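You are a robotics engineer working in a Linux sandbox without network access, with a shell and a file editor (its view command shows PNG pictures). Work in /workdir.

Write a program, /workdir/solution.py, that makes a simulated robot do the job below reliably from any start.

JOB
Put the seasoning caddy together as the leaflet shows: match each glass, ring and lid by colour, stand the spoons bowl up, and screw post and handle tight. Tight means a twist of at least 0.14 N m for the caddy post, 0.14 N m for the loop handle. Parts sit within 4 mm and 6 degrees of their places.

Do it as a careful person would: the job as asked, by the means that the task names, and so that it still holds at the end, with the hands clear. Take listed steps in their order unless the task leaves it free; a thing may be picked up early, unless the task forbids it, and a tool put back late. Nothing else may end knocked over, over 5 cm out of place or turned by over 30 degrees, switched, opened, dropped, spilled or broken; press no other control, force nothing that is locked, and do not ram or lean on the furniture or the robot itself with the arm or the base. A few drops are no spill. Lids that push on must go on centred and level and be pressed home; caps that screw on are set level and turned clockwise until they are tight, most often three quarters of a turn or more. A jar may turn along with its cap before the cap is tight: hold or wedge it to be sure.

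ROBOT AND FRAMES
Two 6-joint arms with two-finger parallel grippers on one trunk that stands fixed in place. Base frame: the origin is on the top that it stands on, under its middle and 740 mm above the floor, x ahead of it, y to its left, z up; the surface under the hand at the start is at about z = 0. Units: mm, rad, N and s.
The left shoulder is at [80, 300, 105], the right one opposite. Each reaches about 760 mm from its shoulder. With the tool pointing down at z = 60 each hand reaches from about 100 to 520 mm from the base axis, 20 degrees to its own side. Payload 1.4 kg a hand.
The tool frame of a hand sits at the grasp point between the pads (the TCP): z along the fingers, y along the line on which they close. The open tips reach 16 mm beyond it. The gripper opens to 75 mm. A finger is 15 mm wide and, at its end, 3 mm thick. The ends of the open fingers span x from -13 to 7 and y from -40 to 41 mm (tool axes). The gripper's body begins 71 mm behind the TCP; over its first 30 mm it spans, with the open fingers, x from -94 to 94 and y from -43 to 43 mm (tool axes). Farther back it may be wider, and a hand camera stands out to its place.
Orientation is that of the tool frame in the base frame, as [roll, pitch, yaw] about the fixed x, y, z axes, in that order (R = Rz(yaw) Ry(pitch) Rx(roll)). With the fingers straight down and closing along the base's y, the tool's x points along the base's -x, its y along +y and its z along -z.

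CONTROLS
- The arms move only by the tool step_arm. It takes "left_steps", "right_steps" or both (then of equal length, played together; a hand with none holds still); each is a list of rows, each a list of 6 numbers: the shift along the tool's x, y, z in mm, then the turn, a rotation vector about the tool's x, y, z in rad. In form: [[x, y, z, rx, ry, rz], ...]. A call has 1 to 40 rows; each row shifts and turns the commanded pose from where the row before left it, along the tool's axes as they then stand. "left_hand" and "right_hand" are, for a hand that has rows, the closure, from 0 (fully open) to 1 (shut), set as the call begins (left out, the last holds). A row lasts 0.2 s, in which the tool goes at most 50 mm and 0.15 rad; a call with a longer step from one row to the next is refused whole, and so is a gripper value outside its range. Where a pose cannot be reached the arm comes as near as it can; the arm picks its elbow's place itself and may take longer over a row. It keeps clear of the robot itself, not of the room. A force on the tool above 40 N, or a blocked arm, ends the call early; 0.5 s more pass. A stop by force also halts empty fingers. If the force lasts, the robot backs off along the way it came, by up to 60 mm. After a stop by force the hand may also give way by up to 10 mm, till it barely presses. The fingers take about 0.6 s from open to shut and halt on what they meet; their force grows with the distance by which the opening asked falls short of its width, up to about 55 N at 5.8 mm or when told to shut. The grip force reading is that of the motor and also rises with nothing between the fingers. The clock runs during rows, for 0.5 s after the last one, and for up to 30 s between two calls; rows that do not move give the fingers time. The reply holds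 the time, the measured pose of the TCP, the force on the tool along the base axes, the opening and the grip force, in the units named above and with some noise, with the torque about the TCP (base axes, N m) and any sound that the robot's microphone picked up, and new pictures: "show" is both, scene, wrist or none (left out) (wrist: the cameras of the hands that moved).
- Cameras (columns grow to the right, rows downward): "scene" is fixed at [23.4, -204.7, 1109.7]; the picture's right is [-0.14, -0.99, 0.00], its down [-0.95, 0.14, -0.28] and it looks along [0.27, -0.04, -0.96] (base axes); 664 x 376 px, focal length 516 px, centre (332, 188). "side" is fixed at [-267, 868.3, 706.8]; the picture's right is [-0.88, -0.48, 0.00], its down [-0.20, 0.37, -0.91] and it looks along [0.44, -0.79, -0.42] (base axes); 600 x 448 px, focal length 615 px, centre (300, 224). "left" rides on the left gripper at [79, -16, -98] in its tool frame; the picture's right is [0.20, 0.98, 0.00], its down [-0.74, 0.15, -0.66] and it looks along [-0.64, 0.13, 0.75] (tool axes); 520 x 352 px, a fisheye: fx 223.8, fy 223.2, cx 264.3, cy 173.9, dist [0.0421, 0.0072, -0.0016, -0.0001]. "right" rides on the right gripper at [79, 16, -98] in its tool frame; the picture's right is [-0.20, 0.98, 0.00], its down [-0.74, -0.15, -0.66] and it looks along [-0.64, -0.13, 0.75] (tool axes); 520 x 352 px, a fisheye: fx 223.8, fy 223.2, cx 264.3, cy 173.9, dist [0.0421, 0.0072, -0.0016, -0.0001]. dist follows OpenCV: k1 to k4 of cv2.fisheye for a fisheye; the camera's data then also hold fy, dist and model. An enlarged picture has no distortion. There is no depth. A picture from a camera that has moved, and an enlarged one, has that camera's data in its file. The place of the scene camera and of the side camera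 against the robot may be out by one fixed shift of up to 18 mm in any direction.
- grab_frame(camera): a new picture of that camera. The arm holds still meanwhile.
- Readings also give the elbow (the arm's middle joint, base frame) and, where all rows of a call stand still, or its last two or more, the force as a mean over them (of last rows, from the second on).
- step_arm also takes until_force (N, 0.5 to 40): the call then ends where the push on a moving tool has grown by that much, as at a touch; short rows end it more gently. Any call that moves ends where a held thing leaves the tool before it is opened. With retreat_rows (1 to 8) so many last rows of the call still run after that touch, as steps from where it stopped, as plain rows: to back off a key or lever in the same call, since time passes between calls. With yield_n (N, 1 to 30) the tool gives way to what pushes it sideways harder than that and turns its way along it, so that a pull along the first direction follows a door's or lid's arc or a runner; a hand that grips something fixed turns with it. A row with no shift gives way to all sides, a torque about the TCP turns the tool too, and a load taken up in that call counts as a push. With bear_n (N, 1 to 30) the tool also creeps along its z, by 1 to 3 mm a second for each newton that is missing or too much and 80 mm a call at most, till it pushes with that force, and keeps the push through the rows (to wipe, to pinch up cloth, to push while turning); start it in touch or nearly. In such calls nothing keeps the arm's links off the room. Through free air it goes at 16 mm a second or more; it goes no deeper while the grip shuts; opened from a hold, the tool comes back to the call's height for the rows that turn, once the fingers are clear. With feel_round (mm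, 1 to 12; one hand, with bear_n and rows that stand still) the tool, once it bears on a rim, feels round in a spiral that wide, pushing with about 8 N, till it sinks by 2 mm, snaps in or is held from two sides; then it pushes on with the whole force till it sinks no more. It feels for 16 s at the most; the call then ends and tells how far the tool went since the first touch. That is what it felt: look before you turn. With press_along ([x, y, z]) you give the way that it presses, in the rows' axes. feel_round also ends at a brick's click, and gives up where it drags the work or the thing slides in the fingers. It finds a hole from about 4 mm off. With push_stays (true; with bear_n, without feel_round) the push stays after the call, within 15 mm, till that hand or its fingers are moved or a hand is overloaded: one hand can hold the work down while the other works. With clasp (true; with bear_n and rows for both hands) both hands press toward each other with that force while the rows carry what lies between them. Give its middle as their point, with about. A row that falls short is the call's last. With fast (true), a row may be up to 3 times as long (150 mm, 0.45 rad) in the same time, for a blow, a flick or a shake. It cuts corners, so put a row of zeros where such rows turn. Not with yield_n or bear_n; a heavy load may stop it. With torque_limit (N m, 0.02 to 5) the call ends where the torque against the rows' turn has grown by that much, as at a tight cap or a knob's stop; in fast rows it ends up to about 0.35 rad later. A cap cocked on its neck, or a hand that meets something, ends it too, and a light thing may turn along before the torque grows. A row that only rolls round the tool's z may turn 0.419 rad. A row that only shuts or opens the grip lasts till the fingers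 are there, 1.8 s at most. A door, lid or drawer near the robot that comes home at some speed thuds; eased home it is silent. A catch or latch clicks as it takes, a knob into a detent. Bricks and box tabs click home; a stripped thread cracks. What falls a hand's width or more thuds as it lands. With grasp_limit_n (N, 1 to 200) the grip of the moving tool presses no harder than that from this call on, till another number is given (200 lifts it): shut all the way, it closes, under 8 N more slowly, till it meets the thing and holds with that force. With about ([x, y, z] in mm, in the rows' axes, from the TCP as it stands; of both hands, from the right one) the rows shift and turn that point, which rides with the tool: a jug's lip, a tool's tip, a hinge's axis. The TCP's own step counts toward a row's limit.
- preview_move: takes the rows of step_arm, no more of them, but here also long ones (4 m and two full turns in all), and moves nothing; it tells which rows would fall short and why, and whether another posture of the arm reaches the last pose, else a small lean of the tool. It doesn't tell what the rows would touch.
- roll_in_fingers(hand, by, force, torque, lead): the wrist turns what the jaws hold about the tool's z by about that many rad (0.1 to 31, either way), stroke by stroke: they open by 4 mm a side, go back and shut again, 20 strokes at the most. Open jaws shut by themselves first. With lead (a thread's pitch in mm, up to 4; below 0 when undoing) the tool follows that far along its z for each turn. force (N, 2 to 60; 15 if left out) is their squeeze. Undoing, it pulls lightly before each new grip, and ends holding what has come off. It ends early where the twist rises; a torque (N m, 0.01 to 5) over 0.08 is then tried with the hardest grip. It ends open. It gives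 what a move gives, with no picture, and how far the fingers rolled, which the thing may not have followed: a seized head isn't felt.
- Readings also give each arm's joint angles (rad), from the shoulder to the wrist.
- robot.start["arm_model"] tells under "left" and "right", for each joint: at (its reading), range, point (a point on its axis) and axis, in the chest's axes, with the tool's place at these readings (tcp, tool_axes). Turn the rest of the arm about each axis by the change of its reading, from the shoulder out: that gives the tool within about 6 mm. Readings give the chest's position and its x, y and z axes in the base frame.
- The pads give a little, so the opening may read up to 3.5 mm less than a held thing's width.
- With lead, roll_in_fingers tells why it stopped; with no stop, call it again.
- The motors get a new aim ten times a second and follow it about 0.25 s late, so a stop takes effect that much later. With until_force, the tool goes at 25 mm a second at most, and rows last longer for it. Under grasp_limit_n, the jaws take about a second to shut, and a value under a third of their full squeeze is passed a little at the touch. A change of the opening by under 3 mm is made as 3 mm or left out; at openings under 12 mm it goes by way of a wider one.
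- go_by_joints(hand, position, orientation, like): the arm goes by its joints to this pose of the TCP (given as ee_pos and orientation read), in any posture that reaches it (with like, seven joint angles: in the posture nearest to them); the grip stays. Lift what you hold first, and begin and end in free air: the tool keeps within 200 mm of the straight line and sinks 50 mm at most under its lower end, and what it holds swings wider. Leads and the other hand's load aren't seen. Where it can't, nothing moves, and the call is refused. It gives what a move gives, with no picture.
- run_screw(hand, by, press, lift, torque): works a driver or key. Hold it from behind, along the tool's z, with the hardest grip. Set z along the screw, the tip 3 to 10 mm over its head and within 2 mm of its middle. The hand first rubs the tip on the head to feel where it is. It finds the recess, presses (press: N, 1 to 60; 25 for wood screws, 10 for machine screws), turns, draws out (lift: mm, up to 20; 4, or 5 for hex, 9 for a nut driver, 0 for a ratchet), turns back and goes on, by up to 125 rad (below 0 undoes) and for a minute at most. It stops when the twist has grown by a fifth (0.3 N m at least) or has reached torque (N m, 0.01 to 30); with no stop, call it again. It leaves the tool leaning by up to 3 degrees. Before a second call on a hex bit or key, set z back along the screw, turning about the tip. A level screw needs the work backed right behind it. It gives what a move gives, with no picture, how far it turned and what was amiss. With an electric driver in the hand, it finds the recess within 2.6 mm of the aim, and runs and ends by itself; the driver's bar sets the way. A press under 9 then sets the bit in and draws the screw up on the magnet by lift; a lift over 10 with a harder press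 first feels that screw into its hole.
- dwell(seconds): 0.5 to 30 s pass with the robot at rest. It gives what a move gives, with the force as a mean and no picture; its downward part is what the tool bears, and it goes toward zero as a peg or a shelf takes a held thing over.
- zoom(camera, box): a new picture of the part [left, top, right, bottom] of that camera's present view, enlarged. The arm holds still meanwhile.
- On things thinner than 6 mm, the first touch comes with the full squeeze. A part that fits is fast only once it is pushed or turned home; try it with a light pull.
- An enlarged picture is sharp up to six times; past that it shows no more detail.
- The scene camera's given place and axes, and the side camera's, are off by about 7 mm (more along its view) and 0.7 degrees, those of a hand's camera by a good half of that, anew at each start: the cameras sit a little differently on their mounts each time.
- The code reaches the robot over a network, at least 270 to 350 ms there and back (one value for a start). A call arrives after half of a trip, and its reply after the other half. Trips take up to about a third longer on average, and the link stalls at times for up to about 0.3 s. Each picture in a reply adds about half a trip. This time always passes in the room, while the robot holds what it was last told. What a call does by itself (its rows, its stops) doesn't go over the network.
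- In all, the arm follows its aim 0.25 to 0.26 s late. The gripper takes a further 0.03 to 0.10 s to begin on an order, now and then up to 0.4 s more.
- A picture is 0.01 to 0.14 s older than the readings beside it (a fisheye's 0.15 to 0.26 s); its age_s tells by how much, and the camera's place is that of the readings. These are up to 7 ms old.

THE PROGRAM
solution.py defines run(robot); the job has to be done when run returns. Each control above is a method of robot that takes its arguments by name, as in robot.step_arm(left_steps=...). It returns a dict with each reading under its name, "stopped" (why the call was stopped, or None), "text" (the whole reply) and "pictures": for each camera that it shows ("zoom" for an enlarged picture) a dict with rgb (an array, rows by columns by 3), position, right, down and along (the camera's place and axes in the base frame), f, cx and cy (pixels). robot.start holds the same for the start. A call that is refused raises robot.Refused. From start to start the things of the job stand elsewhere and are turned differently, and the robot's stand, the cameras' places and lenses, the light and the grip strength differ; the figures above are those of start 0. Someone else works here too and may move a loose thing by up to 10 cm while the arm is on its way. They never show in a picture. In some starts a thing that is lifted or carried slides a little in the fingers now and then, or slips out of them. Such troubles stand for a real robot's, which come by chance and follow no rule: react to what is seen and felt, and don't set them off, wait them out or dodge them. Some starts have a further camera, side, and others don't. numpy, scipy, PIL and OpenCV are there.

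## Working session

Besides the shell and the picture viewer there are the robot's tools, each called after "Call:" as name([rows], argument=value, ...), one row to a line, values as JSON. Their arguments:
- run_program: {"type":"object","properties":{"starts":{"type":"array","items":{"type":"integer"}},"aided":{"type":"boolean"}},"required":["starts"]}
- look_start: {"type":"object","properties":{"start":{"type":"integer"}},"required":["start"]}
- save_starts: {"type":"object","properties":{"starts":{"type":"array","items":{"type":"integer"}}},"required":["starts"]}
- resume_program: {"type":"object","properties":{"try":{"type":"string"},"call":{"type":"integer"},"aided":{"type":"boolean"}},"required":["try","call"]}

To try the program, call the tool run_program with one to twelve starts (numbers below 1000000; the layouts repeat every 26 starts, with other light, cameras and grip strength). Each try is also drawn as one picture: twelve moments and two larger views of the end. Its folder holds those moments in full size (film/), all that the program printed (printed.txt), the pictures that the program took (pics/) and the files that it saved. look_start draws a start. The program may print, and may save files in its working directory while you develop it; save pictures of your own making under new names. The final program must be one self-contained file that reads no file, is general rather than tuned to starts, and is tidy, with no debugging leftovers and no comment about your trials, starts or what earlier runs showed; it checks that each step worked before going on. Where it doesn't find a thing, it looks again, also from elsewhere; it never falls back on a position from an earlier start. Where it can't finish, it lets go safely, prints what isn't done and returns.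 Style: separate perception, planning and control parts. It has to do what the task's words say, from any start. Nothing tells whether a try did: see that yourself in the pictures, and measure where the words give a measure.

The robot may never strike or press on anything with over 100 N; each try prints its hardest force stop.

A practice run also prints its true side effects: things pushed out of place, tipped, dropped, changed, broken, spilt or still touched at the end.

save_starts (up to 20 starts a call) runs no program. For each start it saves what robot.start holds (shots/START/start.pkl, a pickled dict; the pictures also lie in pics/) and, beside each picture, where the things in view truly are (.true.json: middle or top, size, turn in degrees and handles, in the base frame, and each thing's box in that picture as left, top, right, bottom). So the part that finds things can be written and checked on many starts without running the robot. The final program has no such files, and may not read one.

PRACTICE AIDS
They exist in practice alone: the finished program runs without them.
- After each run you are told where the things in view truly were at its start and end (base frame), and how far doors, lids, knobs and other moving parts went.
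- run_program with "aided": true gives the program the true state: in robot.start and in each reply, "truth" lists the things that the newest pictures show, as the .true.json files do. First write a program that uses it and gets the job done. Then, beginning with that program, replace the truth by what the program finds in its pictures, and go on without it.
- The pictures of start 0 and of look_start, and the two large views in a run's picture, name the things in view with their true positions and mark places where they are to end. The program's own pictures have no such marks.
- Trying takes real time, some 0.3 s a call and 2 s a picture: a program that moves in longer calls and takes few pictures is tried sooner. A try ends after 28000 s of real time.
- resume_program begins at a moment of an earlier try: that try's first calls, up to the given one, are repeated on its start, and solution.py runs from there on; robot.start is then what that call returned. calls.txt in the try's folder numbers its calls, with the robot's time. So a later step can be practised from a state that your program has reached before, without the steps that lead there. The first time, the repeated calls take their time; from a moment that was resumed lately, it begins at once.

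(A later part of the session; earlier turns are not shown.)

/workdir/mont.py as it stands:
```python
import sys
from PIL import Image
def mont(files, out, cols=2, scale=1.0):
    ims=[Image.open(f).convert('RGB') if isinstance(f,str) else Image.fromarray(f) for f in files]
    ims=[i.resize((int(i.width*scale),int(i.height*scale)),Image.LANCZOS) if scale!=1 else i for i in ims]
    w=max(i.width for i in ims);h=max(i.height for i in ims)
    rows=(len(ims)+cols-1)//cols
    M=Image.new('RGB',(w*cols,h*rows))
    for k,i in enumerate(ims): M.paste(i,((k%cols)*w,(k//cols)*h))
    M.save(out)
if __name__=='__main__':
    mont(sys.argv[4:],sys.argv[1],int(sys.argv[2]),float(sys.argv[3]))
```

Call:
run_program(starts=[46,50,48,45,47], aided=false)

```text
start 46: the program ran to its end; ended at 1332 s after 583 calls; force stops 0; side effects: none; picture: runs/041_start46/film.png
truly, at the start (base frame, mm): caddy foot middle [307.0, 18.0, 40.0], turned -104.0 degrees; chilli flakes glass middle [424.0, -189.0, 38.0], turned -116.0 degrees; red lid middle [521.0, -241.0, 15.0], turned -96.0 degrees; seasoning spoon middle [350.0, -427.0, 63.0], turned -88.0 degrees; sugar glass middle [316.0, -164.0, 38.0], turned -88.0 degrees; white lid middle [406.0, -333.0, 15.0], turned -112.0 degrees; seasoning spoon middle [410.0, -425.0, 63.0], turned -88.0 degrees; fish sauce glass middle [125.0, 85.0, 38.0], turned -80.0 degrees; yellow lid middle [241.0, 262.0, 15.0], turned -52.0 degrees; seasoning spoon middle [470.0, -423.0, 63.0], turned -88.0 degrees; vinegar glass middle [152.0, -130.0, 38.0], turned -92.0 degrees; green lid middle [308.0, -291.0, 15.0], turned -91.0 degrees; seasoning spoon middle [530.0, -422.0, 63.0], turned -88.0 degrees; ring frame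 middle [394.0, 253.0, 26.0], turned -79.0 degrees; caddy post middle [211.0, 414.0, 44.0], turned -84.0 degrees; loop handle middle [305.0, 424.0, 51.0], turned -84.0 degrees
truly, at the end (base frame, mm): caddy foot middle [307.0, 17.0, 40.0], turned -102.0 degrees; chilli flakes glass middle [332.0, 59.0, 54.0], turned -81.0 degrees; red lid middle [332.0, 60.0, 100.0], turned -51.0 degrees; seasoning spoon middle [245.0, 2.0, 78.0], turned 39.0 degrees; sugar glass middle [347.0, -7.0, 54.0], turned -8.0 degrees; white lid middle [347.0, -6.0, 100.0], turned -61.0 degrees; seasoning spoon middle [322.0, -44.0, 78.0], turned 20.0 degrees; fish sauce glass middle [283.0, -21.0, 54.0], turned -97.0 degrees; yellow lid middle [282.0, -21.0, 100.0], turned -57.0 degrees; seasoning spoon middle [292.0, 80.0, 78.0], turned 45.0 degrees; vinegar glass middle [268.0, 42.0, 54.0], turned -32.0 degrees; green lid middle [268.0, 42.0, 100.0], turned -37.0 degrees; seasoning spoon middle [370.0, 33.0, 78.0], turned 66.0 degrees; ring frame middle [307.0, 18.0, 42.0], turned -76.0 degrees; caddy post middle [307.0, 17.0, 100.0], turned -149.0 degrees; loop handle middle [307.0, 17.0, 159.0], turned -139.0 degrees
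The caddy is assembled.

start 50: the program ran to its end; ended at 1345 s after 593 calls; force stops 0; side effects: none; picture: runs/041_start50/film.png
truly, at the start (base frame, mm): caddy foot middle [370.0, 12.0, 40.0], turned -62.0 degrees; chilli flakes glass middle [388.0, -204.0, 38.0], turned -78.0 degrees; red lid middle [425.0, -293.0, 15.0], turned -91.0 degrees; seasoning spoon middle [296.0, -450.0, 63.0], turned -65.0 degrees; sugar glass middle [240.0, -192.0, 38.0], turned -80.0 degrees; white lid middle [350.0, -290.0, 15.0], turned -90.0 degrees; seasoning spoon middle [350.0, -425.0, 63.0], turned -65.0 degrees; fish sauce glass middle [191.0, 202.0, 38.0], turned -121.0 degrees; yellow lid middle [181.0, 327.0, 15.0], turned -55.0 degrees; seasoning spoon middle [405.0, -400.0, 63.0], turned -65.0 degrees; vinegar glass middle [152.0, -172.0, 38.0], turned -80.0 degrees; green lid middle [173.0, -283.0, 15.0], turned -90.0 degrees; seasoning spoon middle [459.0, -374.0, 63.0], turned -65.0 degrees; ring frame middle [364.0, 233.0, 26.0], turned -91.0 degrees; caddy post middle [300.0, 460.0, 44.0], turned -117.0 degrees; loop handle middle [385.0, 417.0, 51.0], turned -117.0 degrees
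truly, at the end (base frame, mm): caddy foot middle [370.0, 12.0, 40.0], turned -62.0 degrees; chilli flakes glass middle [402.0, 48.0, 54.0], turned -48.0 degrees; red lid middle [402.0, 49.0, 100.0], turned -51.0 degrees; seasoning spoon middle [370.0, -51.0, 78.0], turned 0.0 degrees; sugar glass middle [401.0, -20.0, 54.0], turned 25.0 degrees; white lid middle [401.0, -19.0, 100.0], turned -55.0 degrees; seasoning spoon middle [305.0, 11.0, 78.0], turned 94.0 degrees; fish sauce glass middle [336.0, -22.0, 54.0], turned -146.0 degrees; yellow lid middle [336.0, -21.0, 100.0], turned -45.0 degrees; seasoning spoon middle [433.0, 14.0, 78.0], turned 70.0 degrees; vinegar glass middle [337.0, 45.0, 54.0], turned -20.0 degrees; green lid middle [337.0, 46.0, 100.0], turned -10.0 degrees; seasoning spoon middle [369.0, 76.0, 78.0], turned 13.0 degrees; ring frame middle [369.0, 13.0, 42.0], turned -89.0 degrees; caddy post middle [370.0, 12.0, 100.0], turned 162.0 degrees; loop handle middle [370.0, 12.0, 159.0], turned -128.0 degrees
The caddy is assembled.

start 48: the program ran to its end; ended at 1344 s after 590 calls; force stops 0; side effects: none; picture: runs/041_start48/film.png
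truly, at the start (base frame, mm): caddy foot middle [352.0, 4.0, 40.0], turned -121.0 degrees; chilli flakes glass middle [452.0, -189.0, 38.0], turned -74.0 degrees; red lid middle [439.0, -270.0, 15.0], turned -85.0 degrees; seasoning spoon middle [308.0, -378.0, 63.0], turned -95.0 degrees; sugar glass middle [315.0, -208.0, 38.0], turned -63.0 degrees; white lid middle [331.0, -293.0, 15.0], turned -96.0 degrees; seasoning spoon middle [368.0, -383.0, 63.0], turned -95.0 degrees; fish sauce glass middle [181.0, 69.0, 38.0], turned -83.0 degrees; yellow lid middle [143.0, 234.0, 15.0], turned -100.0 degrees; seasoning spoon middle [428.0, -388.0, 63.0], turned -95.0 degrees; vinegar glass middle [143.0, -137.0, 38.0], turned -110.0 degrees; green lid middle [184.0, -311.0, 15.0], turned -110.0 degrees; seasoning spoon middle [488.0, -393.0, 63.0], turned -95.0 degrees; ring frame middle [391.0, 266.0, 26.0], turned -94.0 degrees; caddy post middle [187.0, 427.0, 44.0], turned -95.0 degrees; loop handle middle [281.0, 419.0, 51.0], turned -95.0 degrees
truly, at the end (base frame, mm): caddy foot middle [351.0, 4.0, 40.0], turned -120.0 degrees; chilli flakes glass middle [384.0, 38.0, 54.0], turned -40.0 degrees; red lid middle [384.0, 39.0, 100.0], turned -40.0 degrees; seasoning spoon middle [350.0, -59.0, 78.0], turned 66.0 degrees; sugar glass middle [382.0, -28.0, 54.0], turned 16.0 degrees; white lid middle [382.0, -27.0, 100.0], turned -56.0 degrees; seasoning spoon middle [287.0, 5.0, 78.0], turned 27.0 degrees; fish sauce glass middle [318.0, -28.0, 54.0], turned -99.0 degrees; yellow lid middle [318.0, -28.0, 100.0], turned -166.0 degrees; seasoning spoon middle [414.0, 4.0, 78.0], turned 52.0 degrees; vinegar glass middle [316.0, 37.0, 54.0], turned -71.0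 degrees; green lid middle [316.0, 39.0, 100.0], turned 30.0 degrees; seasoning spoon middle [352.0, 68.0, 78.0], turned 11.0 degrees; ring frame middle [351.0, 5.0, 42.0], turned -91.0 degrees; caddy post middle [351.0, 4.0, 100.0], turned -159.0 degrees; loop handle middle [351.0, 4.0, 159.0], turned -134.0 degrees
The caddy is assembled.

start 45: the program ran to its end; ended at 1316 s after 582 calls; force stops 0; side effects: none; picture: runs/041_start45/film.png
truly, at the start (base frame, mm): caddy foot middle [322.0, 28.0, 40.0], turned -74.0 degrees; chilli flakes glass middle [489.0, -78.0, 38.0], turned -101.0 degrees; red lid middle [540.0, -240.0, 15.0], turned -92.0 degrees; seasoning spoon middle [218.0, -367.0, 63.0], turned -77.0 degrees; sugar glass middle [343.0, -157.0, 38.0], turned -79.0 degrees; white lid middle [440.0, -233.0, 15.0], turned -82.0 degrees; seasoning spoon middle [276.0, -353.0, 63.0], turned -77.0 degrees; fish sauce glass middle [264.0, 187.0, 38.0], turned -93.0 degrees; yellow lid middle [152.0, 231.0, 15.0], turned -66.0 degrees; seasoning spoon middle [335.0, -340.0, 63.0], turned -77.0 degrees; vinegar glass middle [188.0, -159.0, 38.0], turned -82.0 degrees; green lid middle [267.0, -158.0, 15.0], turned -89.0 degrees; seasoning spoon middle [393.0, -327.0, 63.0], turned -77.0 degrees; ring frame middle [395.0, 283.0, 26.0], turned -95.0 degrees; caddy post middle [403.0, 452.0, 44.0], turned -100.0 degrees; loop handle middle [496.0, 436.0, 51.0], turned -100.0 degrees
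truly, at the end (base frame, mm): caddy foot middle [322.0, 27.0, 40.0], turned -72.0 degrees; chilli flakes glass middle [358.0, 59.0, 54.0], turned -80.0 degrees; red lid middle [358.0, 59.0, 100.0], turned -48.0 degrees; seasoning spoon middle [317.0, -38.0, 78.0], turned 48.0 degrees; sugar glass middle [353.0, -7.0, 54.0], turned 0.0 degrees; white lid middle [354.0, -7.0, 100.0], turned -47.0 degrees; seasoning spoon middle [258.0, 30.0, 78.0], turned 85.0 degrees; fish sauce glass middle [287.0, -3.0, 54.0], turned -104.0 degrees; yellow lid middle [287.0, -2.0, 100.0], turned -133.0 degrees; seasoning spoon middle [386.0, 23.0, 78.0], turned 62.0 degrees; vinegar glass middle [291.0, 61.0, 54.0], turned -102.0 degrees; green lid middle [290.0, 62.0, 100.0], turned -64.0 degrees; seasoning spoon middle [326.0, 90.0, 78.0], turned 26.0 degrees; ring frame middle [322.0, 26.0, 42.0], turned -93.0 degrees; caddy post middle [322.0, 27.0, 100.0], turned 175.0 degrees; loop handle middle [322.0, 27.0, 159.0], turned -137.0 degrees
Trouble: the green glass is not seen where it should be.
The caddy is assembled.

start 47: the program ran to its end; ended at 1299 s after 561 calls; force stops 0; side effects: none; picture: runs/041_start47/film.png
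truly, at the start (base frame, mm): caddy foot middle [355.0, 13.0, 40.0], turned -72.0 degrees; chilli flakes glass middle [435.0, -187.0, 38.0], turned -88.0 degrees; red lid middle [453.0, -283.0, 15.0], turned -107.0 degrees; seasoning spoon middle [252.0, -473.0, 63.0], turned -62.0 degrees; sugar glass middle [298.0, -151.0, 38.0], turned -91.0 degrees; white lid middle [341.0, -298.0, 15.0], turned -79.0 degrees; seasoning spoon middle [305.0, -444.0, 63.0], turned -62.0 degrees; fish sauce glass middle [193.0, 101.0, 38.0], turned -76.0 degrees; yellow lid middle [269.0, 186.0, 15.0], turned -84.0 degrees; seasoning spoon middle [359.0, -416.0, 63.0], turned -62.0 degrees; vinegar glass middle [195.0, -208.0, 38.0], turned -92.0 degrees; green lid middle [243.0, -287.0, 15.0], turned -93.0 degrees; seasoning spoon middle [412.0, -388.0, 63.0], turned -62.0 degrees; ring frame middle [394.0, 265.0, 26.0], turned -91.0 degrees; caddy post middle [286.0, 424.0, 44.0], turned -59.0 degrees; loop handle middle [367.0, 472.0, 51.0], turned -59.0 degrees
truly, at the end (base frame, mm): caddy foot middle [355.0, 12.0, 40.0], turned -69.0 degrees; chilli flakes glass middle [387.0, 45.0, 54.0], turned -64.0 degrees; red lid middle [387.0, 46.0, 100.0], turned -67.0 degrees; seasoning spoon middle [356.0, -53.0, 78.0], turned 4.0 degrees; sugar glass middle [390.0, -20.0, 54.0], turned -27.0 degrees; white lid middle [391.0, -19.0, 100.0], turned -38.0 degrees; seasoning spoon middle [291.0, 11.0, 78.0], turned 37.0 degrees; fish sauce glass middle [322.0, -22.0, 54.0], turned -101.0 degrees; yellow lid middle [322.0, -22.0, 100.0], turned -109.0 degrees; seasoning spoon middle [420.0, 12.0, 78.0], turned 68.0 degrees; vinegar glass middle [323.0, 45.0, 54.0], turned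 -32.0 degrees; green lid middle [322.0, 46.0, 100.0], turned -89.0 degrees; seasoning spoon middle [355.0, 75.0, 78.0], turned 24.0 degrees; ring frame middle [356.0, 11.0, 42.0], turned -89.0 degrees; caddy post middle [355.0, 12.0, 100.0], turned -149.0 degrees; loop handle middle [355.0, 12.0, 159.0], turned -133.0 degrees
The caddy is assembled.
```

```bash
cd /workdir && cmp solution.py tmp/solution_v3.py && cmp solution.py runs/041_start47/solution.py && echo "final file = tested file"; files=""; for r in runs/040_start{87,78,90,39,41,43} runs/041_start{46,50,48,45,47}; do files="$files $r/pics/$(ls $r/pics | grep -v json | tail -1)"; done; python3 mont.py tmp/ends_v3.png 4 0.75 $files; grep -n "^import\|^from\|print(" solution.py; grep -n -i "trial\|start [0-9]\|earlier run\|debug\|truth" solution.py
```

```text
final file = tested file
11:import copy
12:import itertools
13:import math
14:from dataclasses import dataclass, field, replace
16:import cv2
17:import numpy as np
18:from scipy.spatial import ConvexHull
19:from scipy.spatial.transform import Rotation
2571:                print(f"Trouble: {trouble}.")
2619:                print(f"Trouble: {trouble}.")
2627:        print(f"Giving up: {trouble}.")
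2631:    print(f"Not done: {', '.join(undone)}." if undone else "The caddy is assembled.")
```

View /workdir/tmp/ends_v3.png

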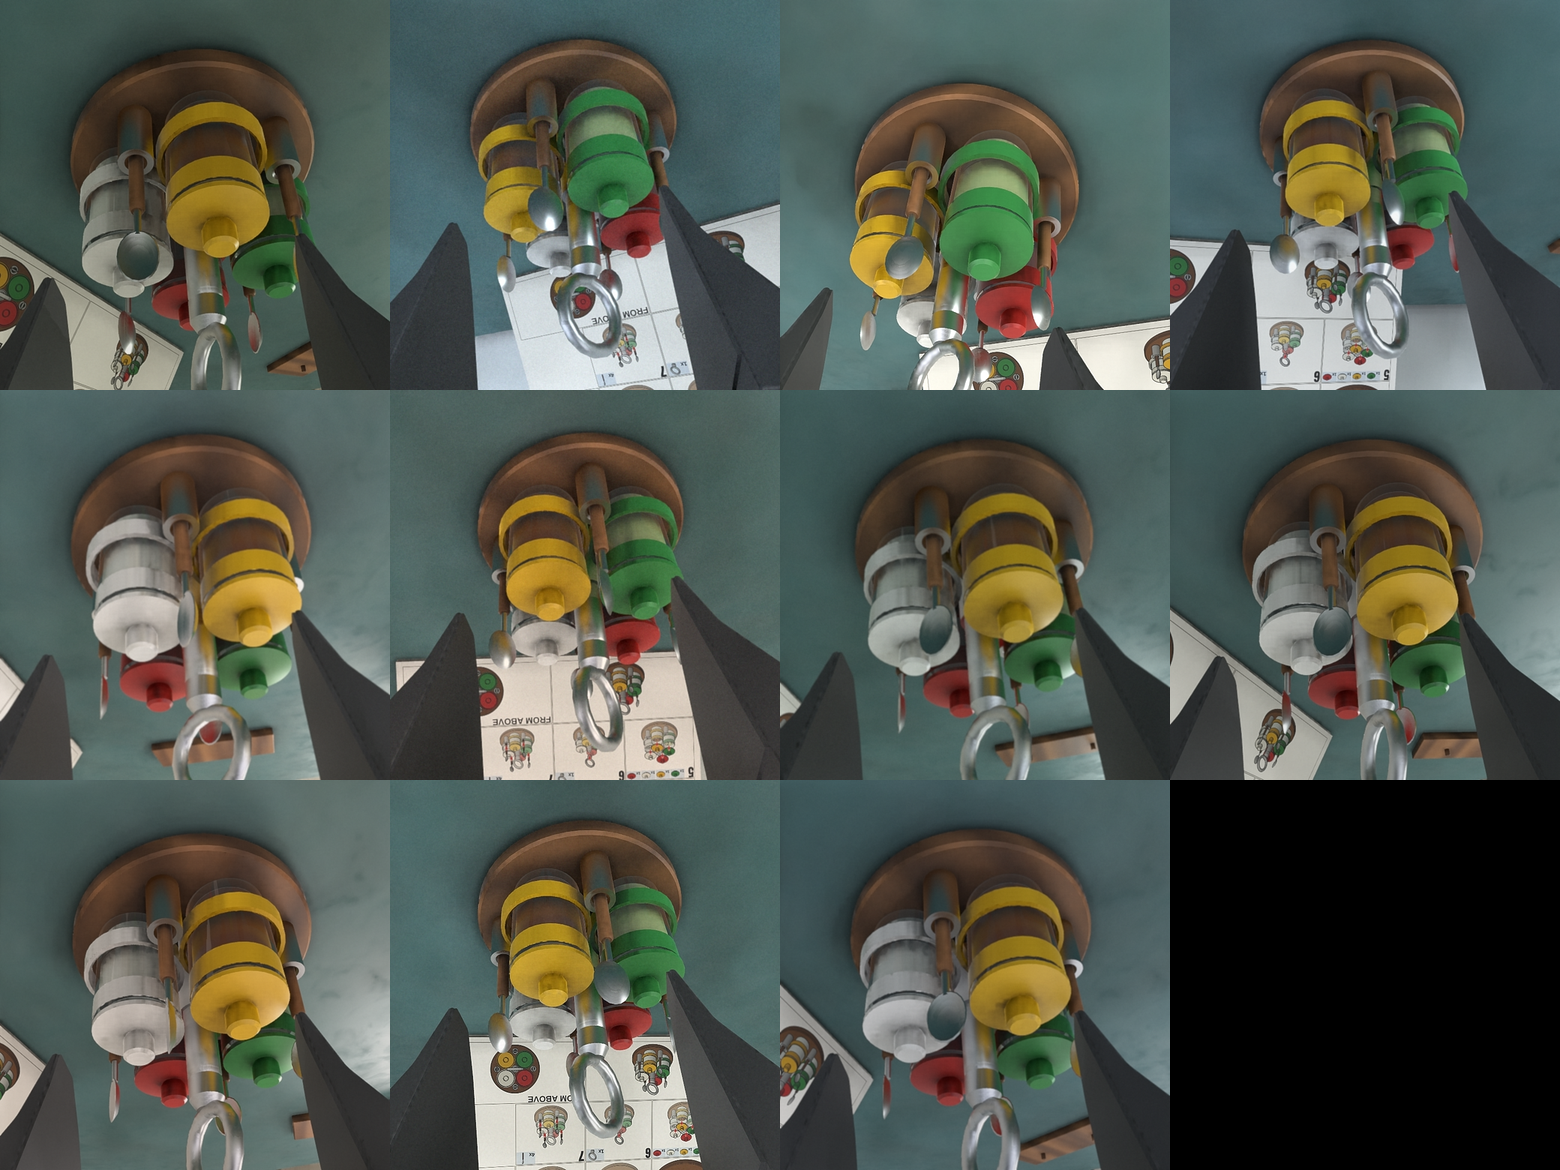

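View /workdir/runs/040_start90/film.png

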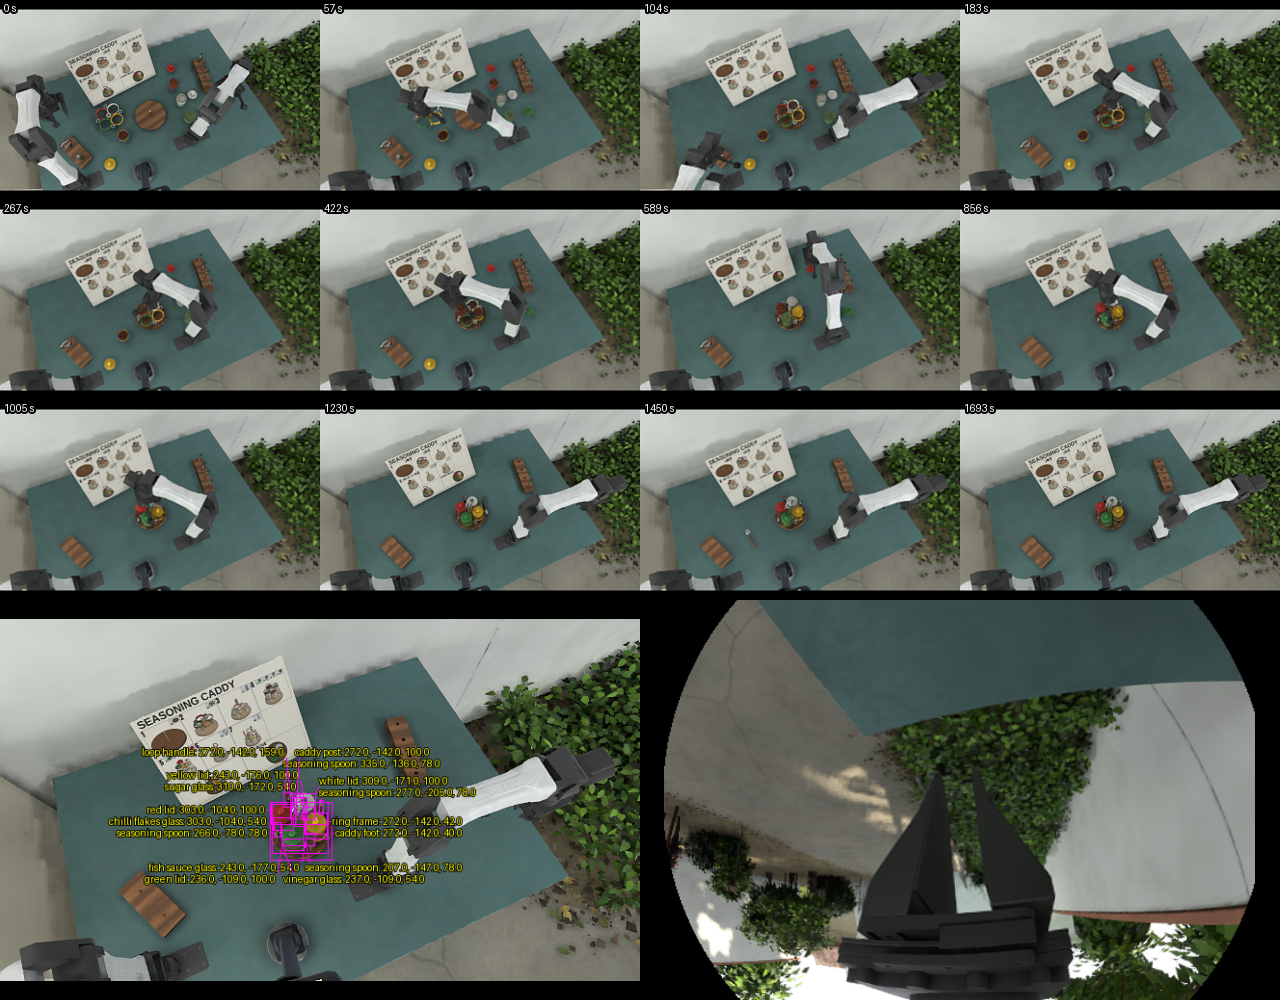

